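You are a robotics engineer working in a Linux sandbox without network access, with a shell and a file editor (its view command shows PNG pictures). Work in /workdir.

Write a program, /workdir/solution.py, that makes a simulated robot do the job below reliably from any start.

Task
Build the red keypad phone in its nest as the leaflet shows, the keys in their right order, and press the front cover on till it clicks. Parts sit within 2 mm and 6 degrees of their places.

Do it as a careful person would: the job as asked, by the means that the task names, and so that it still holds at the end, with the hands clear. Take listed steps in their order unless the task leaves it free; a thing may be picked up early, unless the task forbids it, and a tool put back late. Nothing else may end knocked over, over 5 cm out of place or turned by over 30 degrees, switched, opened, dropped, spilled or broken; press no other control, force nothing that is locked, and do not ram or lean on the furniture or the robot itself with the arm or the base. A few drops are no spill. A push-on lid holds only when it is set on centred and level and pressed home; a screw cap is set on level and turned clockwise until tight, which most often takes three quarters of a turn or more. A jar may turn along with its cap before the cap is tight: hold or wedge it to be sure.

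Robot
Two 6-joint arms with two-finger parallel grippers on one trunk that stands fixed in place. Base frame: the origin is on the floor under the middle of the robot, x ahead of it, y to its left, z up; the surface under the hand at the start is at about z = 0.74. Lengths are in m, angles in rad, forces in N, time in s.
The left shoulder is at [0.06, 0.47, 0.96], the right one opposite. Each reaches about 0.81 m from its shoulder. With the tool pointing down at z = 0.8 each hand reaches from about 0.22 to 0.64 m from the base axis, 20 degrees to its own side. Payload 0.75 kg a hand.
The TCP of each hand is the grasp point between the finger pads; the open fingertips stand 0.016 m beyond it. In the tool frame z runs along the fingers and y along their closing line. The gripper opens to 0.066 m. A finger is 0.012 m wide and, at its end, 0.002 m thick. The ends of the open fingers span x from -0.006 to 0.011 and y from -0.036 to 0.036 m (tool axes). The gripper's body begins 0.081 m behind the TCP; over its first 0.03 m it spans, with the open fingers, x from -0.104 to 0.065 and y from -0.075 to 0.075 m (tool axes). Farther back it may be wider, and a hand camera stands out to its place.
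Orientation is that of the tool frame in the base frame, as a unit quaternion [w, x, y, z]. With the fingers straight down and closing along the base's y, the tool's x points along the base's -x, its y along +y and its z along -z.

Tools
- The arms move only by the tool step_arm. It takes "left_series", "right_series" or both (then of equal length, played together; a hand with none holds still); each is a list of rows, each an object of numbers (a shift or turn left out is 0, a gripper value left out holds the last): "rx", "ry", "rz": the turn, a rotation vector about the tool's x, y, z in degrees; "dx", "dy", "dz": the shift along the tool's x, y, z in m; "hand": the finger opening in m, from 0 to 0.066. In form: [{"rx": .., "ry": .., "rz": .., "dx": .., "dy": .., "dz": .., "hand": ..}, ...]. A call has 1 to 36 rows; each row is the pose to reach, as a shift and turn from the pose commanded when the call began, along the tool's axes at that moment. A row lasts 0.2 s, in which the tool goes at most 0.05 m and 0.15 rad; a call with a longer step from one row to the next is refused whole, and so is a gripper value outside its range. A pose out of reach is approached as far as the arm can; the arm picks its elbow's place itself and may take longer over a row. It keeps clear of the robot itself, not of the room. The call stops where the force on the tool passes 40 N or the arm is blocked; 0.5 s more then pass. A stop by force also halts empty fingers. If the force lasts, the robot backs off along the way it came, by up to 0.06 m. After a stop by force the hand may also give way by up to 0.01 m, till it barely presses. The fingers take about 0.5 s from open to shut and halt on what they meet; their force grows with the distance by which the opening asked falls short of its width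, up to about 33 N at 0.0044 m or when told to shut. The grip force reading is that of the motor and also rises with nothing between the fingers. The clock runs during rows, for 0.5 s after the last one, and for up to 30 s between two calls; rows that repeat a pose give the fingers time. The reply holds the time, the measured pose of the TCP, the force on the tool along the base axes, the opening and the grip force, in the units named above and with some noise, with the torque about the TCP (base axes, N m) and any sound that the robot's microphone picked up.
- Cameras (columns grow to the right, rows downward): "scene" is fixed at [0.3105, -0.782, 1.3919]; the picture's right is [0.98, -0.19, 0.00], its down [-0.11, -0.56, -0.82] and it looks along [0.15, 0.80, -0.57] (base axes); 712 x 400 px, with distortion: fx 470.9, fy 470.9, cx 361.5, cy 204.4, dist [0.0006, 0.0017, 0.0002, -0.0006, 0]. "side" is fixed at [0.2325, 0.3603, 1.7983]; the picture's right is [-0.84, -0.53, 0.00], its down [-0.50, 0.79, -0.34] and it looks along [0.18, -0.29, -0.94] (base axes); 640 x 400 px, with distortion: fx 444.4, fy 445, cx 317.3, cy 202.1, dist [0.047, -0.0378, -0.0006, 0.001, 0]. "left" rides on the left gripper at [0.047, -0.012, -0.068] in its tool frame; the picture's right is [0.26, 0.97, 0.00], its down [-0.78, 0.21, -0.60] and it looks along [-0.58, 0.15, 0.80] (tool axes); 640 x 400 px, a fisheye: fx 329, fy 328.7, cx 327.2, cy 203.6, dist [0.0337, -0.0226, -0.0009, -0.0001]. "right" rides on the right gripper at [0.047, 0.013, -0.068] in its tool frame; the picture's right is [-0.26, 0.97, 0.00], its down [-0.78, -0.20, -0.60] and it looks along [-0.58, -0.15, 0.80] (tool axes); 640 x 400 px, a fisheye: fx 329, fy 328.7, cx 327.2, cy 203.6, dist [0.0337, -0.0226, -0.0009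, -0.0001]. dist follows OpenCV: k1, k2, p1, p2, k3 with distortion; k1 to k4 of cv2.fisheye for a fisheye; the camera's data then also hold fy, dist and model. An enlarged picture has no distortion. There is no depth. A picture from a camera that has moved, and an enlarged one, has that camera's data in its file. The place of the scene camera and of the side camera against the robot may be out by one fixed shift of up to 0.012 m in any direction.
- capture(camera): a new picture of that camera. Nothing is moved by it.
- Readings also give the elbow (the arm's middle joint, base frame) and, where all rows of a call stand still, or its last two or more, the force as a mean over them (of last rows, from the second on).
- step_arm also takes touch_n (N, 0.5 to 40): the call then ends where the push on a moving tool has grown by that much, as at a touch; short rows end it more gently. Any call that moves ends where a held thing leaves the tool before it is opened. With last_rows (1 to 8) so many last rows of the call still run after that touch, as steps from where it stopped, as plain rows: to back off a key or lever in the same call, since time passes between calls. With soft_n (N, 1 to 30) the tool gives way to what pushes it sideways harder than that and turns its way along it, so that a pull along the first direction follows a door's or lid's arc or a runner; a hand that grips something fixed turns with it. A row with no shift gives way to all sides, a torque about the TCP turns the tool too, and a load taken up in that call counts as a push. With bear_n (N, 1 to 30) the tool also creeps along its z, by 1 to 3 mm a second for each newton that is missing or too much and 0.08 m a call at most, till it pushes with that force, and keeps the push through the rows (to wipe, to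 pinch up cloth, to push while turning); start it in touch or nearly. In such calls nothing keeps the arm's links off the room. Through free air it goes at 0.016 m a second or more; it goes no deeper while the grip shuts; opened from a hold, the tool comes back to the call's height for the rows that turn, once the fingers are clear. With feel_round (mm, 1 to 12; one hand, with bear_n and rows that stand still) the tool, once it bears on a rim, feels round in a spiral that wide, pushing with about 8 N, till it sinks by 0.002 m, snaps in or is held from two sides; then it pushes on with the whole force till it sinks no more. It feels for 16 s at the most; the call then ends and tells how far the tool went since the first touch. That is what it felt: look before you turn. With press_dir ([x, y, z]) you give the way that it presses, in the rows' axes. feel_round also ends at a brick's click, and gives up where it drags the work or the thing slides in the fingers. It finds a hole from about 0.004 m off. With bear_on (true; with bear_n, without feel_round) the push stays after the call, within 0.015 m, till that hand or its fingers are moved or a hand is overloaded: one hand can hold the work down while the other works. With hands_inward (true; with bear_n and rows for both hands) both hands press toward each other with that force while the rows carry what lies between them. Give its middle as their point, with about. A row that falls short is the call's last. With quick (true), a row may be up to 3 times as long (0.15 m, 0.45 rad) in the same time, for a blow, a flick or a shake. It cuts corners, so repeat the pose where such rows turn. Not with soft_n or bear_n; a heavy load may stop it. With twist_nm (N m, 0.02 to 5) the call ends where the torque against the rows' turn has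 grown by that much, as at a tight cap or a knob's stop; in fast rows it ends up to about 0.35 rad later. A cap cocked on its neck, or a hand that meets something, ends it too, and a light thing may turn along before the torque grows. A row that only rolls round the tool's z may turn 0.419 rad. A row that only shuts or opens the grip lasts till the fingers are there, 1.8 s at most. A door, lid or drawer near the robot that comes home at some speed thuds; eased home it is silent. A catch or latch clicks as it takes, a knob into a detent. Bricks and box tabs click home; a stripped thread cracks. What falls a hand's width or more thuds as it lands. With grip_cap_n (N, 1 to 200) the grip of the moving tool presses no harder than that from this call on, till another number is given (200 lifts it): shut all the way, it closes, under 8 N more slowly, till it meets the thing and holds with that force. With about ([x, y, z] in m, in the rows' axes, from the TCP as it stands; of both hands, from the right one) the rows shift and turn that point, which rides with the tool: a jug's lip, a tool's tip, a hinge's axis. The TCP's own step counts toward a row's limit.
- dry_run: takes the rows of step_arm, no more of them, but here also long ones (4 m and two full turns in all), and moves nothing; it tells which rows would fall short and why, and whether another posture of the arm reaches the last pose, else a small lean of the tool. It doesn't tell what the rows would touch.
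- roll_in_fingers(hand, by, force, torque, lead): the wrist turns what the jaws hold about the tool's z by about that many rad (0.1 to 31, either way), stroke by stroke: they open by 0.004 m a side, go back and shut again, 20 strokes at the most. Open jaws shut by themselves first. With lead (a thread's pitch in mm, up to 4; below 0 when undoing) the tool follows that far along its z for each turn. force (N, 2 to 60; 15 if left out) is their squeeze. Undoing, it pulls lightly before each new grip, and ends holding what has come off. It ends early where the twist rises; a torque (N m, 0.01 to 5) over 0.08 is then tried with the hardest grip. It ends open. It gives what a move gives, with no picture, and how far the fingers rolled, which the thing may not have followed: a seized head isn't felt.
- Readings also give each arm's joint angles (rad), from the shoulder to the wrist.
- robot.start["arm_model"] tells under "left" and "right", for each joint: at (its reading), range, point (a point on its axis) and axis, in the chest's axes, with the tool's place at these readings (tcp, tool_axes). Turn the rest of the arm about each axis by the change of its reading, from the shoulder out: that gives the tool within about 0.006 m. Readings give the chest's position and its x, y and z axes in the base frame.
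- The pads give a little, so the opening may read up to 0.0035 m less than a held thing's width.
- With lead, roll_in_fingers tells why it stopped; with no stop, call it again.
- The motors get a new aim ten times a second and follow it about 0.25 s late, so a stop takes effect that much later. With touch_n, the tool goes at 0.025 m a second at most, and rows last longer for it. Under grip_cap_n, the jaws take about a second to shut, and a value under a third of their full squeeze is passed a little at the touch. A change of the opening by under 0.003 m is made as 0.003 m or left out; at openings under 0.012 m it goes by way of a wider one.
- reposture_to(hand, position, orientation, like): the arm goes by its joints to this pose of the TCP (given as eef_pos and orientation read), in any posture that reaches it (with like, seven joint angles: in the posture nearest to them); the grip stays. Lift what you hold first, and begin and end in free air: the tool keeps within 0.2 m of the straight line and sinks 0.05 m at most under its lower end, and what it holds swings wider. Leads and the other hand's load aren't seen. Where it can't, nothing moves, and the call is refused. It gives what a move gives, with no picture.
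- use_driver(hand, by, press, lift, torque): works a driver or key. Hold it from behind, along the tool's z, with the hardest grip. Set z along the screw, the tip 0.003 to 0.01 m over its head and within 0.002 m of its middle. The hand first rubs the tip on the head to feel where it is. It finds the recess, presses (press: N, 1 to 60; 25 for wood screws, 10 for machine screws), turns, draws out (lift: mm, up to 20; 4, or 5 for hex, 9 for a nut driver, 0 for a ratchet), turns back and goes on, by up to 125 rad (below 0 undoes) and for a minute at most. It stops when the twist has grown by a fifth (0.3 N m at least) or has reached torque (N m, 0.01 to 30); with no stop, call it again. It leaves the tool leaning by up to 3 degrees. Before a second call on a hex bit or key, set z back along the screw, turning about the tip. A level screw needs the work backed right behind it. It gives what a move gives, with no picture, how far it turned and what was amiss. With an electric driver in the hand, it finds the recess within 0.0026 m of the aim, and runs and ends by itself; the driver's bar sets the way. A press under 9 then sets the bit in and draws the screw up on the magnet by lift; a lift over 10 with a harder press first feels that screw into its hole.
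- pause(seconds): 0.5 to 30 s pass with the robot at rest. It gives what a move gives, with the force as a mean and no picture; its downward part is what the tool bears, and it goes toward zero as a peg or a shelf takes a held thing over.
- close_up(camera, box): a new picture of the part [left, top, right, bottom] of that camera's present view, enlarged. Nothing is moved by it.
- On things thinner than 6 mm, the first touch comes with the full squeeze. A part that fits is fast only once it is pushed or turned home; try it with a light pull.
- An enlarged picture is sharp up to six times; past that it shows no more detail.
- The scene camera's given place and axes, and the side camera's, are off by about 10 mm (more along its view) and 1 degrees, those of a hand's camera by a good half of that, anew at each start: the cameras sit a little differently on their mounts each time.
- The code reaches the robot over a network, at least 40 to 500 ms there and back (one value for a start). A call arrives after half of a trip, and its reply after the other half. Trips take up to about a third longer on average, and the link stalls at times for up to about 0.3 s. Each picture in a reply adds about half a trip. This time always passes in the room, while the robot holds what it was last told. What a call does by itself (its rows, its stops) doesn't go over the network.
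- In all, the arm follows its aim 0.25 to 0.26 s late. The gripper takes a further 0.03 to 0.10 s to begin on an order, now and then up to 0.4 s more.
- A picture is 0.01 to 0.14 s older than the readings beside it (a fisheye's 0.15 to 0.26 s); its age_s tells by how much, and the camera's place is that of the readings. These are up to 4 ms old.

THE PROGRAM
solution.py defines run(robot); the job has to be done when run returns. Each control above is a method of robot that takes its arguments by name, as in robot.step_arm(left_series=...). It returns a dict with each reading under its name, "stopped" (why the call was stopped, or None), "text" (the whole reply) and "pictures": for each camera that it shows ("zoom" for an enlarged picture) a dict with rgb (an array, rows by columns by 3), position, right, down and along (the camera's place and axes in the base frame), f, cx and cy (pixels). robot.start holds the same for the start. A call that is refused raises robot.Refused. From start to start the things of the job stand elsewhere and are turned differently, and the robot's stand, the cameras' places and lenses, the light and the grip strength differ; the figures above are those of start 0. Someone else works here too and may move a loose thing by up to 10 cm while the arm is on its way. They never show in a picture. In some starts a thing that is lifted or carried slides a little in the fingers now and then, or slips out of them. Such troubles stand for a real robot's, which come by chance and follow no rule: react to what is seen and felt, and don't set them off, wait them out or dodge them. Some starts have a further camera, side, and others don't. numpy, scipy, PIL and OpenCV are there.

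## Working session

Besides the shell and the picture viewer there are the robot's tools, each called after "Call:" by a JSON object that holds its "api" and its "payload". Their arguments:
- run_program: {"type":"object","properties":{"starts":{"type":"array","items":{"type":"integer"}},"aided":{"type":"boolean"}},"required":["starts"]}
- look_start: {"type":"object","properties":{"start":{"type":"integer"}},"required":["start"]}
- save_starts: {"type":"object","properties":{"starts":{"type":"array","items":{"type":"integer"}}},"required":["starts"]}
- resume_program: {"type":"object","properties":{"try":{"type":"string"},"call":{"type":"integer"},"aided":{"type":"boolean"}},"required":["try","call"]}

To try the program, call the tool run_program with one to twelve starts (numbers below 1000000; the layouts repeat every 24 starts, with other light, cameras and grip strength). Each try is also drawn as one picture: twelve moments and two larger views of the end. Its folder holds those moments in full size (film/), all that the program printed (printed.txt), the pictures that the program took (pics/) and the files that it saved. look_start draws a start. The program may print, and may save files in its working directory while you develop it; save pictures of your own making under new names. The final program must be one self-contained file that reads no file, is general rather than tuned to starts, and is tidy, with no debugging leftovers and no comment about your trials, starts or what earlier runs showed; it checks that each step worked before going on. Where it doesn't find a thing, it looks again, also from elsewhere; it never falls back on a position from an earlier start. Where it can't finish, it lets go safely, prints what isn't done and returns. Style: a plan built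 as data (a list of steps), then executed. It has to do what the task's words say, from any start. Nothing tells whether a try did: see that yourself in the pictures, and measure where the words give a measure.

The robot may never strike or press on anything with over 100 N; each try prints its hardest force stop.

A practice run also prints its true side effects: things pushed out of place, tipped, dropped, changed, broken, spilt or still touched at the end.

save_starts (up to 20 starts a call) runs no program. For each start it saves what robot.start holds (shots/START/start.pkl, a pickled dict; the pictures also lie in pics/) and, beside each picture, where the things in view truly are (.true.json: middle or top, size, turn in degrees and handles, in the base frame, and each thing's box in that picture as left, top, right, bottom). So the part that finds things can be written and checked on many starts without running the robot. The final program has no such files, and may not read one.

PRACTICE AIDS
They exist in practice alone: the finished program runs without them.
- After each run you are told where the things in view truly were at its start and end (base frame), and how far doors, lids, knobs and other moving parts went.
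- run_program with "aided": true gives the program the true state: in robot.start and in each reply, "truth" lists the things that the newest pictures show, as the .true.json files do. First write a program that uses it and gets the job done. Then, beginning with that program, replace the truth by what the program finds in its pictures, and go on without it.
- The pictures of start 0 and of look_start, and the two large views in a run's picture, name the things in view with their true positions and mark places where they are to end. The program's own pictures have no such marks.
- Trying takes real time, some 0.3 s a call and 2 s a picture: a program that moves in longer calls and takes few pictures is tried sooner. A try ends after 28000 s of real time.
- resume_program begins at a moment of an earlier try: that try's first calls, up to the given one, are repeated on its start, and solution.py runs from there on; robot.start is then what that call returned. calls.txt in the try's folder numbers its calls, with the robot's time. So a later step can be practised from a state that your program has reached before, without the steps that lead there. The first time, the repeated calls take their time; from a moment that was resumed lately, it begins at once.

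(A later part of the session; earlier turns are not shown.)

```bash
cd /workdir && cat src/4_arm.py
```

```text
# ---------------------------------------------------------------- free space

FLOOR_PLAN = (np.array([0.1, -0.75]), np.array([1.0, 0.75]))
PLAN_CELL = 1 * MM
RACK_HEIGHT = 0.011
LEAFLET_SLOPE = 2.6
PLATFORM_CELLS = 75
PLATFORM_HEIGHT = 0.1


class Terrain:
    """Heights over a grid that lies in the x-y plane of a frame."""

    def __init__(self, frame, low, cell, heights):
        self.to_local, self.low, self.cell, self.heights = inverse(frame), low, cell, heights

    def cells(self, points):
        local = carry(self.to_local, points)
        index = np.clip((local[..., :2] - self.low) / self.cell, 0, np.array(self.heights.shape) - 1).astype(int)
        return (index[..., 0], index[..., 1]), local[..., 2]

    def at(self, points):
        return self.heights[self.cells(points)[0]]

    def gaps(self, points):
        index, heights = self.cells(points)
        return heights - self.heights[index]

    def add_box(self, shape, place):
        grid = np.meshgrid(*(np.linspace(-0.5, 0.5, 2 + int(size / self.cell * 1.5)) * size for size in shape.size))
        index, heights = self.cells(carry(place, np.reshape(grid, (3, -1)).T + shape.middle))
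        np.maximum.at(self.heights, index, heights)


def relief_of(frame, scene):
    """The heights of (shape, pose) pairs that lie level in a frame, in fine detail."""
    cell, low = 0.2 * MM, np.array([-0.056, -0.091])
    heights = np.full(np.round(-2 * low / cell).astype(int), -1, np.float32)
    layers = []
    for shape, place in scene:
        for slab in shape.slabs:
            levels = [slab.top] if slab.top_outline is None else np.linspace(slab.bottom, slab.top, 5)
            layers += [[carry(inverse(frame) @ place, ring) for ring in slab.rings(level)] for level in levels]
    for rings in sorted(layers, key=lambda rings: rings[0][:, 2].mean()):
        cv2.fillPoly(heights, [np.int32(np.round(((ring[:, :2] - low) / cell - 0.5) * 16)[:, ::-1]) for ring in rings],
                     float(rings[0][:, 2].mean()), cv2.LINE_8, 4)
    return Terrain(frame, low, cell, heights)


def widened(mask, width):
    return cv2.dilate(np.uint8(mask), np.ones((2 * round(width / PLAN_CELL) + 1,) * 2, np.uint8)) > 0


class Table:
    """Where the pictures have shown bare mat, and what stands in the hands' way."""

    def __init__(self, height):
        self.height = height
        size = tuple(np.round((FLOOR_PLAN[1] - FLOOR_PLAN[0]) / PLAN_CELL).astype(int))
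        self.bare, self.seen, self.nest = (np.zeros(size, bool) for _ in range(3))
        self.leaflet = np.zeros(size, np.float32)
        self.clutter = self.terrain(np.full(size, 0.03, np.float32))

    def terrain(self, heights):
        return Terrain(pose(None, UP * self.height), FLOOR_PLAN[0], PLAN_CELL, heights)

    def footprint(self, shape, place):
        mask = np.zeros(self.bare.shape, np.uint8)
        cells = np.int32((carry(place, shape.corners)[:, :2] - FLOOR_PLAN[0]) / PLAN_CELL)
        return cv2.fillConvexPoly(mask, cv2.convexHull(cells[:, ::-1].copy()), 1) > 0

    def note(self, picture, steepest=50 * DEG):
        """Mat once seen stays bare, unless a thing shows up well away from all known things."""
        rows, columns = np.ogrid[:picture.size[1], :picture.size[0]]
        right, down = (columns - picture.centre[0]) / picture.focal, (rows - picture.centre[1]) / picture.focal
        slopes = -picture.camera[2, :3]
        steep = slopes[0] * right + slopes[1] * down + slopes[2] > np.cos(steepest) * np.sqrt(right ** 2 + down ** 2 + 1)
        marks = np.uint8((1 + (hues_in(picture) == MAT)) * (steep & ~hidden_in(picture)))
        seen = inverse(picture.camera) @ pose(None, [*(FLOOR_PLAN[0] + PLAN_CELL / 2), self.height])
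        lens = np.array([[picture.focal, 0, picture.centre[0]], [0, picture.focal, picture.centre[1]], [0, 0, 1]])
        marks = cv2.warpPerspective(marks, lens @ (seen[:3, [1, 0, 3]] * (PLAN_CELL, PLAN_CELL, 1)),
                                    self.bare.shape[::-1], flags=cv2.INTER_NEAREST | cv2.WARP_INVERSE_MAP)
        covered = marks == 1
        new = cv2.erode(np.uint8(covered & ~widened(~self.bare, 0.016)), np.ones((3, 3), np.uint8))
        self.bare = (self.bare | (marks == 2)) & ~(covered & widened(new, 0.018))
        self.seen |= marks > 0

    def redraw(self, pictures):
        """Forget what was known and go by these pictures."""
        self.bare[:] = self.seen[:] = False
        for picture in pictures:
            self.note(picture.arm.posed(picture))

    def find_leaflet(self, nest):
        """Whatever covers a wide area beyond the nest's middle is taken to rise steeply from its near edge."""
        self.nest = self.footprint(NEST, nest)
        covered = np.uint8(~self.bare & self.seen & ~widened(self.nest, 0.02))[::4, ::4].copy()
        covered[:int((nest[0, 3] - FLOOR_PLAN[0][0]) / PLAN_CELL / 4)] = 0
        wide = cv2.morphologyEx(covered, cv2.MORPH_OPEN, np.ones((13, 41), np.uint8))
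        behind = np.cumsum(np.maximum.accumulate(cv2.dilate(wide, np.ones((3, 9), np.uint8)), axis=0), axis=0)
        self.leaflet = cv2.resize(np.float32(behind * 4 * PLAN_CELL * LEAFLET_SLOPE), self.bare.shape[::-1],
                                  interpolation=cv2.INTER_NEAREST)
        self.furnish([])

    def ground(self, things):
        """The heights of everything but the nest, given the (shape, pose) pairs of the loose parts."""
        racks = cv2.GaussianBlur(np.float32(~self.bare & ~widened(self.nest, 0.006)), (0, 0), 1.0)
        ground = self.terrain(np.maximum(np.clip(racks * 1.4 - 0.2, 0, 1) * np.float32(RACK_HEIGHT), self.leaflet))
        ground.heights[:PLATFORM_CELLS] = PLATFORM_HEIGHT
        for shape, place in things:
            ground.add_box(shape, place)
        return ground

    def furnish(self, things):
        """Set the heights that moves through free air keep away from."""
        heights = np.maximum(self.ground(things).heights, (self.nest | ~self.seen) * np.float32(0.024))
        self.clutter = self.terrain(cv2.dilate(heights, np.ones((17, 17), np.uint8)))

    def may_hold(self, shape, taken, with_nest):
        """A test for the points at which a shape's middle may lie, apart from these (shape, pose) pairs."""
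        free = (self.leaflet == 0) & self.seen & (with_nest | ~widened(self.nest, 0.004))
        free[:PLATFORM_CELLS + 20] = False
        mask = widened(~self.bare & free, max(0.012, 0.8 * shape.radius)) & widened(free, 0.008)
        for other in taken:
            mask &= ~self.footprint(*other)
        return self.terrain(mask).at

    def open_spots(self, radius, near, things):
        """Points near another, each with bare mat this far round it."""
        free = self.bare & (self.ground(things).heights < 0.5 * MM) & ~self.nest
        room = cv2.distanceTransform(np.uint8(free), cv2.DIST_L2, 3)[::10, ::10] * PLAN_CELL
        spots = FLOOR_PLAN[0] + 10 * PLAN_CELL * np.argwhere(room > min(radius, 0.9 * room.max()))
        chosen = []
        for spot in spots[np.argsort(np.linalg.norm(spots - near, axis=1))]:
            if len(chosen) < 3 and all(np.linalg.norm(spot - other) > 0.05 for other in chosen):
                chosen.append(spot)
        return [np.append(spot, self.height) for spot in chosen]


def box_points(x, y, z):
    """Points on the edges of a box."""
    grid = np.array(list(itertools.product(range(4), repeat=3)))
    grid = grid[np.isin(grid, (0, 3)).sum(axis=1) >= 2]
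    low, high = np.array([x, y, z]).T
    return low + (high - low) * grid / 3


@functools.lru_cache(64)
def finger_points(opening, backs=(0, 2, 5, 10, 18, 30), margin=0.0):
    """Points round the fingers, in rings so many mm behind their tips."""
    rings = [np.column_stack([finger_section(back, side, opening, margin) * MM, np.full(4, TIP[2] - back * MM)])
             for back in backs for side in (1, -1)]
    return np.vstack([ring + (np.roll(ring, -1, 0) - ring) * share for ring in rings for share in (0, 0.25, 0.5, 0.75)])


PALM = np.vstack([box_points((-0.104, 0.03), (-0.035, 0.035), (-0.15, -0.081)),
                  box_points((-0.03, 0.03), (-0.075, 0.075), (-0.11, -0.081)),
                  box_points((0.035, 0.068), (-0.035, 0.035), (-0.11, -0.064)),
                  box_points((-0.03, 0.03), (-0.04, 0.04), (-0.22, -0.15))])
OPEN_HAND = np.vstack([PALM, finger_points(0.066, (0, 30))[np.arange(64) % 16 < 4], [TIP]])


# ---------------------------------------------------------------- the arms

CAMERA_MOUNT = {
    side: pose(turn(turn_vector(np.array([[0.256 * sign, 0.967, 0.0],
                                          [-0.776, 0.204 * sign, -0.597],
                                          [-0.578, 0.152 * sign, 0.802]]).T)),
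               [0.047, -0.0125 * sign, -0.068])
    for side, sign in (("left", 1), ("right", -1))}
WIDE_OPEN = 0.066
JOINT_SIGNS = {"left": np.array([-1.0, 1, 1, -1, 1, -1]), "right": np.ones(6)}
JOINT_EFFORT = np.array([2.0, 2.0, 1.5, 0.7, 1.0, 0.5])

# A joint sticks while its command is within a band about the point where it just bears its
# load, and creeps toward that point meanwhile.
STICK_FORWARD = np.array([0.17, 0.75, 0.55, 0.2, 0.2, 0.2]) * DEG
STICK_BACK = np.array([0.17, 1.1, 0.6, 0.2, 0.2, 0.2]) * DEG
CREEP_GAIN = np.array([2.0, 6.0, 2.5, 1.0, 1.0, 1.0])
SAG_PER_METRE = np.array([0.0, 2.2, 0.8, 0.0, 0.0, 0.0]) * DEG


class Arm:
    """One arm with its camera: its calibration, its commands and its last reading."""

    def __init__(self, robot, side, table):
        self.robot, self.side, self.table = robot, side, table
        self.lens = robot.start["pictures"][side]
        self.offsets = np.zeros(6)
        self.mount = CAMERA_MOUNT[side]
        self.load = np.zeros((0, 3))
        self.learnt = np.zeros(6)
        self.take(robot.start)
        self.lose_aim()

    def take(self, reply):
        self.reply = reply
        read = pose(from_quaternion(reply[self.side + "_orientation"]), reply[self.side + "_eef_pos"])
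        self.read_joints = joints_at(self.side, read)
        self.opening = reply[self.side + "_opening"]

    def lose_aim(self):
        """Guess the command from the reading, till the next absolute move sets it."""
        self.aim = self.read_joints - self.sag(self.read_joints)
        self.aim_known = False

    @property
    def joints(self):
        return self.read_joints + self.offsets

    @property
    def tool(self):
        return tool_at(self.side, self.joints)

    def solve(self, tool, slack=0.0):
        """The joints for a tool pose, or None where it is out of reach."""
        joints = joints_at(self.side, tool)
        return joints if in_range(joints, slack) and in_range(joints - self.offsets) else None

    def sag(self, joints):
        tool, _, points = chain(self.side, joints)
        middle = (points[3] + tool[:3, 3]) / 2
        return SAG_PER_METRE * np.linalg.norm((middle - points)[:, :2], axis=1)

    def aim_for(self, joints, before=None):
        """The command at which the arm rests with these true joint angles, coming from those before."""
        aim = joints - self.offsets - self.sag(joints)
        if before is not None:
            aim += np.clip(2 * (joints - before), -0.7 * STICK_BACK, 0.7 * STICK_FORWARD)
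        return aim

    def play(self, aims, opening=None, **options):
        """Run commands, one a row."""
        for first in range(0, len(aims), 30):
            batch = aims[first:first + 30]
            start = tool_at(self.side, self.aim)
            rows = []
            for aim in batch:
                step = difference(start, tool_at(self.side, aim)) / [1, 1, 1, DEG, DEG, DEG]
                rows.append(dict(zip(("dx", "dy", "dz", "rx", "ry", "rz"), step.round(6).tolist())))
                if opening is not None:
                    rows[-1]["hand"] = float(np.clip(opening, 0, WIDE_OPEN))
            self.take(self.robot.step_arm(**{self.side + "_series": rows}, **options))
            self.aim = batch[-1]
            if self.reply["stopped"] or any("out of reach" in key for key in self.reply):
                self.lose_aim()
                raise Stopped("the %s arm stopped: %s" % (self.side, self.reply["stopped"] or "out of reach"))

    def rows_to(self, aims, pace=1.0):
        """The way through these commands, cut into rows that the robot accepts."""
        rows, last = [], self.aim
        for aim in aims:
            count = 1
            while True:
                part = [last + (aim - last) * (i + 1) / count for i in range(count)]
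                tools = [tool_at(self.side, joints) for joints in [last] + part]
                steps = np.array([difference(a, b) for a, b in zip(tools, tools[1:])])
                size = max(np.linalg.norm(steps[:, :3], axis=1).max() / 0.04,
                           np.linalg.norm(steps[:, 3:], axis=1).max() / 0.14,
                           np.abs(aim - last).max() / count / 0.18) / pace
                if size <= 1:
                    break
                count = max(count + 1, int(count * size))
            rows, last = rows + part, aim
        return rows

    def fix_aim(self):
        """Repeat the command as an absolute move, after which it is known exactly."""
        tool = tool_at(self.side, self.aim)
        like = np.insert(self.aim * JOINT_SIGNS[self.side], 2, 0.0)
        self.take(self.robot.reposture_to(hand=self.side, position=tool[:3, 3].tolist(),
                                          orientation=to_quaternion(tool[:3, :3]), like=like.tolist()))
        self.aim_known = True

    def clearance(self, joints):
        """The least gap under the hand and its load."""
        return self.table.clutter.gaps(carry(tool_at(self.side, joints), np.vstack([OPEN_HAND, self.load]))).min()

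    def raised(self, joints, height):
        """A posture with the tool higher by so much, drawn back as far as the reach demands."""
        tool = tool_at(self.side, joints)
        inward = unit((SHOULDER[self.side] - tool[:3, 3]) * (1, 1, 0))
        for back in np.arange(0.2, 1.5, 0.3) * height:
            lifted = self.solve(shifted(tool, UP * height + inward * back))
            if lifted is not None:
                return lifted
        return joints - np.array([0, 2 * height, 0, 0, 0, 0])

    def route(self, goal):
        """Postures that lead to the goal with the most room that there is to be had."""
        start, best = self.joints, None
        enough = min(0.02, self.clearance(start), self.clearance(goal)) - 0.002
        for height in (0.0, 0.03, 0.06, 0.1, 0.16, 0.24):
            way = [self.raised(start, height), self.raised(goal, height), goal] if height else [goal]
            room = min(self.clearance(a + (b - a) * share) for a, b in zip([start] + way, way)
                       for share in np.linspace(0, 1, 3 + int(np.abs(b - a).max() / 0.06)))
            if room >= enough:
                return way
            if best is None or room > best[0]:
                best = room, way
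        if best[0] < min(enough, 0) - 0.02:
            raise Trouble("no free way for the %s hand" % self.side)
        return best[1]

    def go(self, goal, opening=None):
        """Move through free air to a posture."""
        way, self.learnt = self.route(goal), np.zeros(6)
        aims = [self.aim_for(joints, before) for joints, before in zip(way, [self.joints] + way)]
        self.play(self.rows_to(aims, 0.6 if len(self.load) else 1.0), opening)
        if not self.aim_known:
            self.fix_aim()

    def slide(self, goal, opening=None, pace=0.25):
        """Move the tool in a straight line to a pose."""
        start = self.tool
        step = difference(start, goal)
        count = 1 + int(np.linalg.norm(step[:3]) / 0.015)
        way = [joints_at(self.side, start @ twist(step * (i + 1) / count)) for i in range(count)]
        self.play(self.rows_to([self.aim_for(joints, self.joints) + self.learnt for joints in way], pace), opening)

    def miss(self, goal, point):
        """How far a point that rides with the tool, and the tool's turn, are from the goal's."""
        tool = self.tool
        return np.concatenate([carry(goal, point) - carry(tool, point), turn_vector(goal[:3, :3] @ tool[:3, :3].T)])

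    def settle(self, goal, point, sideways, upward, angle=DEG, press=0.0, tries=20):
        """Correct the command till the point is that near its goal, and return what is still missing.

        With press, the tool is aimed that far below the goal, where something is expected to stop it.
        """
        joints = joints_at(self.side, shifted(goal, -UP * press))
        weights = np.repeat([1, sideways / angle], 3)
        ease = np.array([1, 0.5, 1, 0.7, 0.7, 1])
        slopes = weights[:, None] * jacobian(self.side, joints, carry(goal, point)) * ease
        solver = ease[:, None] * np.linalg.solve(slopes.T @ slopes + 1e-5 * np.eye(6), slopes.T) * weights
        for done in range(tries):
            miss = self.miss(goal, point)
            slack = 1 + 1.5 * (done / tries) ** 2
            height = -miss[2] if press else abs(miss[2])
            if max(np.linalg.norm(miss[:2]) / sideways, height / upward,
                   np.linalg.norm(miss[3:] * (0.6, 0.6, 1)) / angle) < slack:
                break
            step = solver @ (miss * (1, 1, 0 if press else 1, 0.5, 0.5, 0.7))
            push = np.clip(CREEP_GAIN * (step - solver[:, 2] * press), -0.8 * STICK_BACK, 0.7 * STICK_FORWARD)
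            self.play(self.rows_to([self.aim_for(joints) + push + self.learnt]))
            self.learnt = np.clip(self.learnt + np.clip(0.7 * step, -0.1 * DEG, 0.1 * DEG), -DEG, DEG)
        return self.miss(goal, point)

    def grip(self, opening, **options):
        """Work the fingers and leave the arm's command as it is."""
        self.play([self.aim] * 2, opening, **options)

    def photo(self, point=None, radius=0.0):
        """An enlarged picture of a ball about a point, or of the whole view."""
        self.take(self.robot.pause(seconds=0.5))
        tool, (height, width) = self.tool, self.lens["rgb"].shape[:2]
        camera, box = tool @ self.mount, np.array([0.5 * width - 0.55 * height, 0, 0.5 * width + 0.55 * height, height])
        if point is not None:
            seen = carry(inverse(camera), point)
            aside = np.hypot(seen[0], seen[1]) + 1e-9
            centre = self.lens["f"] * np.arctan2(aside, seen[2]) * seen[:2] / aside + (self.lens["cx"], self.lens["cy"])
            half = np.clip(self.lens["f"] * np.arctan(radius / np.linalg.norm(seen)), 40, height / 2)
            centre = np.clip(centre, half, (width - half, height - half))
            box = np.concatenate([centre - half, centre + half])
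        shot = self.robot.close_up(camera=self.side, box=[int(edge) for edge in box])["pictures"]["zoom"]
        picture = Picture(np.asarray(shot["rgb"], np.uint8), shot["f"], np.array([shot["cx"], shot["cy"]]), camera)
        picture.arm, picture.read_joints, picture.opening = self, self.read_joints, self.opening
        return self.posed(picture)

    def posed(self, picture):
        """A picture of this arm's camera, placed by the calibration as it is now."""
        tool = tool_at(self.side, picture.read_joints + self.offsets)
        picture.camera, picture.hiding = tool @ self.mount, [(fingers_shape(picture.opening, 0, 65, 0.7), tool)]
        return picture

    def viewpoint(self, point, distance, toward=UP, spin=None):
        """A posture whose camera sees a point from about this direction, above the fingers."""
        postures, present = [], self.joints
        to_tool = inverse(self.mount)
        for slant, bearing in [(0, 0)] + list(itertools.product((13, 26, 39, 50), range(0, 360, 30))):
            aside = about_z(bearing * DEG) @ about_y(slant * DEG)
            off = np.arccos(np.clip(aside[:, 2] @ unit(toward), -1, 1))
            for roll, farther in itertools.product(np.arange(0, 360, 24) * DEG, (1.0, 1.3)):
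                camera = pose(aside @ about_z(roll) @ about_x(np.pi - 14 * DEG), point + aside[:, 2] * distance * farther)
                joints = self.solve(camera @ to_tool, 0.08)
                if joints is not None:
                    cost = 4 * off + 3 * (farther - 1) + 0.25 * JOINT_EFFORT @ np.abs(joints - present) + 0.3 * abs(joints[3])
                    postures.append((cost + (0 if spin is None else abs(joints[5] - spin)), len(postures), joints))
        for _, _, joints in sorted(postures):
            if self.clearance(joints) > 0.015:
                return joints
        raise Trouble("the %s camera cannot be brought to look there" % self.side)

    def look(self, point, distance, radius, toward=UP, spin=None):
        self.go(self.viewpoint(point, distance, toward, spin), 0.0)
        return self.photo(point, radius)

    def park(self):
        outward = 0.25 if self.side == "left" else -0.25
        self.go(np.array([outward, -0.55, 2.25, 0.0, 1.3, np.clip(self.joints[5], -1.5, 1.5)]))


# ---------------------------------------------------------------- calibration

OFFSET_DOUBT = np.array([1.5, 0.7, 0.7, 4.0, 2.5, 2.0]) * DEG
MOUNT_DOUBT = np.array([7 * MM] * 3 + [1.2 * DEG] * 3)
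NEST_DOUBT = np.array([0.1, 0.1, 0.01, 0.05 * DEG, 0.05 * DEG, 1.0])


class Calibration:
    """The joints' offsets, the cameras' mounts and the nest's pose, from sights of the fingers and the nest."""

    def __init__(self, arms):
        self.arms, self.sights = arms, []
        self.numbers = np.zeros(12 * len(arms) + 6)
        self.doubt = np.concatenate([OFFSET_DOUBT, MOUNT_DOUBT] * len(arms) + [NEST_DOUBT])
        self.nest_guess, self.has_nest = np.eye(4), False

    def guess_nest(self, seen, height):
        self.nest_guess, self.has_nest = pose(about_z(yaw_of(seen)), [seen[0, 3], seen[1, 3], height]), True

    @property
    def nest(self):
        return self.nest_guess @ twist(self.numbers[-6:])

    def of_arm(self, arm, numbers):
        first = 12 * self.arms.index(arm)
        return numbers[first:first + 6], CAMERA_MOUNT[arm.side] @ twist(numbers[first + 6:first + 12])

    def misses(self, numbers):
        result = [numbers / self.doubt]
        for arm, joints, seen, weight in self.sights:
            offsets, mount = self.of_arm(arm, numbers)
            thing = np.eye(4) if joints is None else (
                inverse(tool_at(arm.side, joints + offsets)) @ self.nest_guess @ twist(numbers[-6:]))
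            result.append(weight @ difference(seen, inverse(mount) @ thing))
        return np.concatenate(result)

    def add(self, arm, picture, estimate, of_nest):
        seen = inverse(picture.camera) @ estimate.pose
        self.sights.append((arm, picture.read_joints if of_nest else None, seen,
                            np.linalg.cholesky(np.linalg.inv(estimate.covariance)).T))
        self.numbers = least_squares(self.misses, self.numbers, x_scale=self.doubt, loss="soft_l1", f_scale=2.5,
                                     max_nfev=12).x
        for each in self.arms:
            each.offsets, each.mount = self.of_arm(each, self.numbers)

    def add_fingers(self, arm):
        """Picture the fingers, half shut and open, to learn where the camera sits on the hand."""
        shifts = np.array(list(itertools.product((-0.016, -0.005, 0.005, 0.016), repeat=3)))
        for opening in (0.028, WIDE_OPEN):
            arm.grip(opening)
            picture, tool = arm.photo(carry(arm.tool, TIP / 2), 0.05), arm.tool
            fingers, roots = fingers_shape(arm.opening, 0, 32), fingers_shape(arm.opening, 28, 65, 1.0)

            def fit_from(start, doubt, finest):
                picture.hiding = [(roots, start)]
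                return fit(picture, fingers, Estimate(start, spread(0.01, 1.5 * DEG if finest > 1 else 0.1)), (),
                           spread(0.1 * MM, 0.3 * DEG), finest, Estimate(start, spread(doubt, 0)))

            best = max((fit_from(tool @ pose(None, shift), 0.006, 5) for shift in shifts), key=lambda e: e.score)
            best = fit_from(fit_from(best.pose, 2 * MM, 1).pose, 0.5 * MM, 1)
            if best.score < 0.55:
                return False
            self.add(arm, picture, best, of_nest=False)
            shifts = shifts[:1] * 0
        return True
```

```bash
cd /workdir && cat src/5_finding.py src/6_planner.py
```

```text
# ---------------------------------------------------------------- finding parts

DIGIT_ROWS = tuple(name for name in SHAPES if name.startswith("row "))
SYMMETRY = {"motor": 360, "speaker": 2, "earpiece": 2}
LEAST_SCORE = 0.42
LEAST_LIKENESS = {"back shell": 0.35, "key frame": 0.4}
SMALL = 0.025


def family_of(name):
    """The parts that look like this one but for their print."""
    return {other: SHAPES[other] for other in (DIGIT_ROWS if name in DIGIT_ROWS else [name])}


def faces_of(name):
    """The faces that a part may have on top: only small ones are looked for when they have fallen over."""
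    return list(FACES) if SHAPES[name].radius < SMALL else ["top"]


def face_up(place):
    return max(FACES, key=lambda face: place[2, :3] @ FACES[face][2])


def middle_of(name, estimate):
    return carry(estimate.pose, SHAPES[name].middle)


def squared_up(name, estimate, like):
    """Of the poses in which a symmetric part looks the same, the one that is turned most like another."""
    step = 2 * np.pi / SYMMETRY.get(name, 1)
    spin = about_z(np.round(yaw_of(inverse(estimate.pose) @ like) / step) * step)
    both = np.kron(np.eye(2), spin)
    return Estimate(estimate.pose @ pose(spin), both.T @ estimate.covariance @ both, estimate.score)


def conviction(picture, name, estimate):
    """How well a picture bears out a part, from 0 to 1."""
    shape = SHAPES[name]
    if estimate.score < LEAST_SCORE:
        return 0.0
    if unit(carry(inverse(estimate.pose), picture.camera[:3, 3]))[2] < 0.35:
        alike, least = standing_out(picture, shape, estimate.pose), 0.45
    else:
        alike, least = likeness(picture, shape, estimate.pose), LEAST_LIKENESS.get(name, 0.65)
    return estimate.score * alike if alike > least else 0.0


def rests_near(name, estimate, height):
    return -0.014 < carry(estimate.pose, SHAPES[name].corners)[:, 2].min() - height < 0.035


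def sightings_in(pictures, family, face, height, allowed):
    """The convincing sightings of a family's members, as (conviction, name, estimate)."""
    shape = next(iter(family.values()))
    guesses = [(guess, picture) for picture in pictures
               for guess in search(picture, shape, face, height + 0.004, allowed, 2 + len(family))]
    sightings = []
    for guess, picture in sorted(guesses, key=lambda pair: -pair[0].score)[:6 + 5 * len(family)]:
        name, seen = recognise(picture, family, guess)
        if rests_near(name, seen, height) and allowed(middle_of(name, seen)):
            sightings.append((conviction(picture, name, seen), name, seen))
    return [sighting for sighting in sightings if sighting[0] > 0]


def find_parts(pictures, names, known, table, with_nest=False):
    """For each of the named parts that the pictures seem to show, where it may be, the likeliest place first."""
    found = {}
    for upright, name in itertools.product((True, False), sorted(names, key=lambda name: -SHAPES[name].radius)):
        if name in found:
            continue
        others = {**known, **{other: places[0] for other, places in found.items() if face_up(places[0].pose) == "top"}}
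        allowed = table.may_hold(SHAPES[name], [(SHAPES[other], seen.pose) for other, seen in others.items()], with_nest)
        family = family_of(name) if upright else {name: SHAPES[name]}
        sightings = [sighting for face in faces_of(name) if (face == "top") == upright
                     for sighting in sightings_in(pictures, family, face, table.height, allowed)]
        for _, member, seen in sorted(sightings, key=lambda sighting: -sighting[0]):
            if member in names and all(np.linalg.norm((seen.pose - other.pose)[:2, 3]) > 0.015
                                       for other in found.get(member, ())):
                found.setdefault(member, []).append(seen)
    return found


def tilted_variants(name, guess):
    """A guess, and for a small part the same one leaning steeply to each side."""
    middle = SHAPES[name].middle
    axes = [guess.pose[:3, :3].T @ axis for axis in (guess.pose[:3, 0], np.cross(UP, guess.pose[:3, 0]))]
    leans = [turn(axis * angle) for axis in axes for angle in (-45 * DEG, 45 * DEG) if SHAPES[name].radius < SMALL]
    return [guess] + [Estimate(guess.pose @ turned_about(middle, lean), spread(3 * MM, 15 * DEG)) for lean in leans]


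def in_both(pictures, name, guess, behind):
    """A part as two pictures from different sides show it: (conviction, name, estimate)."""
    first, second = pictures
    name, seen = recognise(first, family_of(name), guess, behind)
    if seen.score < LEAST_SCORE:
        return 0.0, name, seen
    both = fit(second, SHAPES[name], seen.loosened(0.5 * MM, 0.5 * DEG), behind, start=seen.loosened(1.5 * MM, 2 * DEG))
    again = fit(first, SHAPES[name], Estimate(both.pose, spread(0.4 * MM, 0.8 * DEG)), behind)
    return min(conviction(first, name, again), conviction(second, name, both)), name, both


def study(pictures, name, guess, height, behind=()):
    """The best account of what lies near a guess, from two close pictures."""
    centre, shape = middle_of(name, guess), SHAPES[name]
    best = max((in_both(order, name, guess, behind) for order in (pictures, pictures[::-1])), key=lambda b: b[0])
    for face, order in itertools.product(faces_of(name), (pictures, pictures[::-1])):
        if best[0] > 0.4 and (shape.radius > SMALL or (best[0] > 0.55 and tilt_of(best[2].pose) < 35 * DEG)):
            break
        for other in search(order[0], shape, face, max(centre[2] - shape.middle[2], height), count=1,
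                            allowed=lambda points: np.linalg.norm((points - centre)[:, :2], axis=1) < 0.025):
            for variant in tilted_variants(name, other):
                best = max(best, in_both(order, name, variant, behind), key=lambda b: b[0])
    return best


# ---------------------------------------------------------------- planning grasps

WIDEST_GRASP = 0.057
TIP_WIDTH = 0.01
PICK_MARGINS = ((5 * MM, 0.0), (3.5 * MM, 0.6), (2.2 * MM, 1.8))
RELEASE = 4.5 * MM
HOVER = 0.03
STAGING_NEAR = np.array([0.35, 0.02])
STAGING_COST = 5.0
TURNS_LEFT = {"top": 0, "near side": 1, "far side": 1, "foot": 2}
BARS = {"front cover": (((24.9, -24), (6.2, 44)), ((-24.9, -24), (6.2, 44)), ((0, -57), (34, 9.9)))}


@dataclass
class Grasp:
    """The tool's pose in a part's frame, the part's width between the fingers, and how poor a grasp that is.

    A grasp that is askew needs more room than that width, and may turn the part till it is held squarely.
    """
    hold: np.ndarray
    width: float
    cost: float = 0.0
    room: float = 0.0
    square: np.ndarray = None


@dataclass
class Move:
    """A part is taken by this arm with this grasp, and put down in its seat or, for now, on the table."""
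    cost: float
    arm: Arm
    grasp: Grasp
    opening: float
    target: np.ndarray
    to_seat: bool


def pinches(length, width, thick, leans):
    """Ways to pinch a block across its width: the tool's pose over the middle of its top, the spot pinched, the cost."""
    depths = [thick] + ([thick + 1.5 * MM] if thick < 4 * MM else []) + [
        depth for depth in np.array([2.2, 3, 3.7, 4.5, 6]) * MM if depth < thick - 0.9 * MM]
    steps = int((length / 2 - 7 * MM) / (7 * MM if width < 0.02 else 12 * MM))
    offsets = np.linspace(-1, 1, 2 * steps + 1) * (length / 2 - 9 * MM) if steps > 0 else [0.0]
    for lean, offset, depth in itertools.product(leans, offsets, depths):
        tool = tool_pose((0, 0, 0), 0, lean)
        downhill = np.array([-np.sign(tool[2, 0] + 1e-9), 0, 0])
        touching = min(TIP_WIDTH, depth / (abs(np.sin(lean)) + 1e-9))
        corner, middle = carry(tool, [TIP + downhill * TIP_WIDTH / 2, TIP + downhill * (TIP_WIDTH - touching) / 2])
        tool[:3, 3] = offset - middle[0], 0, -depth - corner[2]
        yield tool, np.array([offset, 0, -depth / 2]), (
            (3 * MM / min(depth, thick + 0.7 * MM, 4.5 * MM)) ** 2 + 1.5 * (1 - touching / TIP_WIDTH)
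            + 2 * abs(offset) / length + 2.5 * max(-lean, 0))


def blocks_of(name, face, with_bars):
    """What can be pinched when this face is up: a frame on its top with y across it, its length, width and thickness."""
    shape = SHAPES[name]
    to_part = inverse(pose(FACES[face], -FACES[face] @ shape.middle))
    extent = np.abs(FACES[face] @ shape.size)
    blocks = [((0, 0), extent[:2])] + [np.array(bar) * MM for bar in BARS.get(name, ()) if with_bars]
    for (centre, size), yaw in itertools.product(blocks, range(0, 360, 15 if (name, face) == ("motor", "top") else 90)):
        length, width = size[::-1] if yaw % 180 == 90 else size
        if width < WIDEST_GRASP and (size is blocks[0][1] or width < length):
            yield to_part @ pose(about_z(yaw * DEG), [*centre, extent[2] / 2]), length, width, extent[2]


@functools.cache
def square_grasps(name, face):
    return [Grasp(frame @ tool, width, cost) for frame, length, width, thick in blocks_of(name, face, False)
            for tool, _, cost in pinches(length, width, thick, np.arange(-45, 46, 5) * DEG)]


def askew_grasps(name, face):
    """Grasps that reach farther: with the hand leaning far, and rolled and turned against the part."""
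    for frame, length, width, thick in blocks_of(name, face, True):
        pinched = pinches(length, width, thick, np.array([-50, -42, 25, 34, 41]) * DEG)
        for (tool, spot, cost), roll, skew in itertools.product(pinched, *[np.arange(-24, 25, 8) * DEG] * 2):
            room = width / np.cos(skew) / np.cos(roll) - width + 0.025 * np.tan(abs(skew)) + thick * np.tan(abs(roll))
            sunk = pose(None, -UP * width / 2 * np.tan(abs(roll)) * (width > 0.012))
            if width + room < WIDEST_GRASP and abs(roll) + abs(skew) < 41 * DEG:
                yield Grasp(frame @ sunk @ turned_about(spot, about_z(skew) @ about_x(roll)) @ tool, width,
                            cost + 1 + (5 + 150 * width) * np.hypot(roll, skew), room, frame @ tool)


def resting(shape, rotation, spot):
    """The pose of a shape that is turned so and touches a surface at this spot."""
    corners = (shape.corners - shape.middle) @ rotation.T
    return pose(rotation, spot - UP * corners[:, 2].min() - rotation @ shape.middle)


class Planner:
    """Chooses how to take one part and where to put it, in the workplace as it is known now."""

    def __init__(self, place, step):
        self.place, self.step, self.name, self.shape = place, step, step.part, SHAPES[step.part]
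        self.others = place.loose_things(step.part)
        self.terrains = [place.table.ground(self.others), relief_of(place.nest, place.built)]
        self.seat = place.seat_of(step.part)
        tilts = np.array([-1, -0.55, 0.55, 1]) * 1.1 * MM / self.shape.radius if self.shape.radius < 0.03 else ()
        self.seats = [(0.0, self.seat)] + [
            (2 * abs(tilt) * self.shape.radius / MM, resting(self.shape, self.seat[:3, :3] @ about(tilt), self.seat[:3, 3]))
            for about in (about_x, about_y) for tilt in tilts]

    def gaps(self, points):
        return np.minimum(*(terrain.gaps(points) for terrain in self.terrains))

    def posture_cost(self, arm, tool):
        joints = arm.solve(tool, 0.02)
        if joints is None or arm.solve(shifted(tool, UP * HOVER)) is None:
            return np.inf
        room = self.gaps(carry(tool, PALM)).min()
        if room < 0.003:
            return np.inf
        return (20 * max(joints[1] - 1.14, 0) + 3 * max(0.7 - joints[2], 0) + 3 * max(0.55 - joints[4], 0)
                + 0.3 * abs(joints[3]) + 3 * max(abs(joints[5]) - 2.7, 0) + 120 * max(0.018 - room, 0)
                + 3 * (1 + tool[2, 2]))

    def pick_cost(self, arm, grasp, source):
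        """What speaks against taking the part so, and how far to open the fingers for it."""
        tool = source @ grasp.hold
        cost = self.posture_cost(arm, tool) if abs(tool[2, 1]) < 0.6 else np.inf
        if cost == np.inf or carry(tool, finger_points(grasp.width))[:, 2].min() < self.place.table.height - 1.5 * MM:
            return np.inf, WIDE_OPEN
        choices = []
        for margin, extra in PICK_MARGINS:
            opening = min(round(grasp.width + grasp.room + 2 * margin, 3), WIDE_OPEN)
            hits = np.clip(-(self.gaps(carry(tool, finger_points(opening))) + 0.8 * MM) / (2.5 * MM), 0, 1)
            choices.append((cost + extra + 6 * hits.max() + 40 * hits.mean(), opening))
        return min(choices)

    def drop(self, grasp, target):
        """How far above its target the part must be let go, so that the fingers touch nothing."""
        points = np.vstack([finger_points(grasp.width + extra, margin=0.3) for extra in (0.0, RELEASE)])
        return max(-self.gaps(carry(target @ grasp.hold, points)).min(), 0.0)

    def put_cost(self, arm, grasp, target, most_drop):
        cost = self.posture_cost(arm, target @ grasp.hold)
        drop = self.drop(grasp, target) if cost < np.inf else 0.0
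        return cost + 1.5 * drop / MM if drop <= most_drop else np.inf

    def seating(self, arm, grasp, slack=0.0):
        """The cost of seating the part with this grasp, and its pose then: level, or a little tilted for reach."""
        best = np.inf, self.seat
        for extra, target in self.seats:
            if extra < best[0] - 2:
                cost = extra + self.put_cost(arm, grasp, target, 0.5 * self.step.guide * MM + slack)
                best = min(best, (cost, target), key=lambda way: way[0])
        return best

    def seatings(self):
        """The moves that seat the part, without the cost of picking it up, the cheapest first."""
        moves = []
        for arm, grasp in itertools.product(self.place.arms.values(), square_grasps(self.name, "top")):
            cost, target = self.seating(arm, grasp)
            if cost < np.inf:
                moves.append(Move(grasp.cost + cost, arm, grasp, WIDE_OPEN, target, True))
        if not moves:
            raise Trouble("no arm reaches the seat of the %s" % self.name)
        return sorted(moves, key=lambda move: move.cost)

    def stagings(self):
        """Poses on the table from which the part can go on, as (cost of the rest, pose), the cheapest first."""
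        spots = self.place.table.open_spots(self.shape.radius + 0.025, STAGING_NEAR, self.others)
        options = []
        for spot, yaw, face in itertools.product(spots, np.arange(0, 360, 30) * DEG, faces_of(self.name)):
            target = resting(self.shape, about_z(yaw) @ FACES[face], spot)
            if face == "top":
                rest = min(move.cost + self.pick_cost(move.arm, move.grasp, target)[0] for move in self.seatings[:15])
            else:
                rest = self.seatings[0].cost + 25 * TURNS_LEFT[face]
            leans = [0, -15, 15] + ([-30, 30] if face == "top" else []) if self.shape.radius < SMALL else [0]
            options += [(STAGING_COST + rest + 0.14 * abs(lean),
                         resting(self.shape, about_z(yaw) @ about_x(lean * DEG) @ FACES[face], spot)) for lean in leans]
        return sorted(options, key=lambda option: option[0])

    def via_table(self, picks, best):
        """The best of a given move and those that follow one of these picks by putting the part on the table."""
        picks = sorted(picks, key=lambda pick: pick.cost)[:400]
        for rest, target in self.stagings:
            for pick in picks:
                if pick.cost + rest >= best.cost:
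                    break
                if target[2, :3] @ pick.grasp.hold[:3, 2] < -0.6:
                    cost = pick.cost + rest + self.put_cost(pick.arm, pick.grasp, target, 6 * MM)
                    if cost < best.cost:
                        best = Move(cost, pick.arm, pick.grasp, pick.opening, target, False)
        return best

    def best_move(self, source, failed):
        """The best move from where the part lies. Grasps like those that have failed count as worse."""
        def picked(arm, grasp):
            cost, opening = self.pick_cost(arm, grasp, source)
            for other in failed if cost < np.inf else ():
                unlike = difference(grasp.hold, other.grasp.hold) / np.repeat([0.012, 0.4], 3)
                cost += 4 * np.exp(-unlike @ unlike) * (other.arm is arm)
            return Move(grasp.cost + cost, arm, grasp, opening, None, False)

        best = Move(np.inf, None, None, WIDE_OPEN, None, False)
        for move in self.seatings:
            if move.cost < best.cost:
                pick = picked(move.arm, move.grasp)
                cost = move.cost + pick.cost - move.grasp.cost
                if cost < best.cost:
                    best = Move(cost, move.arm, move.grasp, pick.opening, move.target, True)
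        faces = [face for face in faces_of(self.name) if source[2, :3] @ FACES[face][2] > 0.4]
        arms = [arm for arm in self.place.arms.values() if np.linalg.norm((source[:3, 3] - SHOULDER[arm.side])[:2]) < 0.82]
        for grasps_of, extra in ((square_grasps, 3), (askew_grasps, 9)):
            if best.cost > self.seatings[0].cost + STAGING_COST + extra:
                picks = (picked(arm, grasp) for face in faces for grasp in grasps_of(self.name, face) for arm in arms)
                best = self.via_table([pick for pick in picks if pick.cost < np.inf], best)
        if best.cost == np.inf:
            raise Trouble("no hand can take the %s where it lies" % self.name)
        return best

    def move_as_held(self, arm, grasp, to_seat):
        """Where to put the part, given how it has come to sit in the fingers."""
        cost, target = self.seating(arm, grasp, 0.8 * MM)
        best = Move(cost if to_seat else np.inf, arm, grasp, WIDE_OPEN, target, True)
        if best.cost == np.inf:
            best = self.via_table([Move(0.0, arm, grasp, WIDE_OPEN, None, False)], best)
        if best.cost == np.inf:
            raise Trouble("the %s cannot be put down as it is held" % self.name)
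        return best
```

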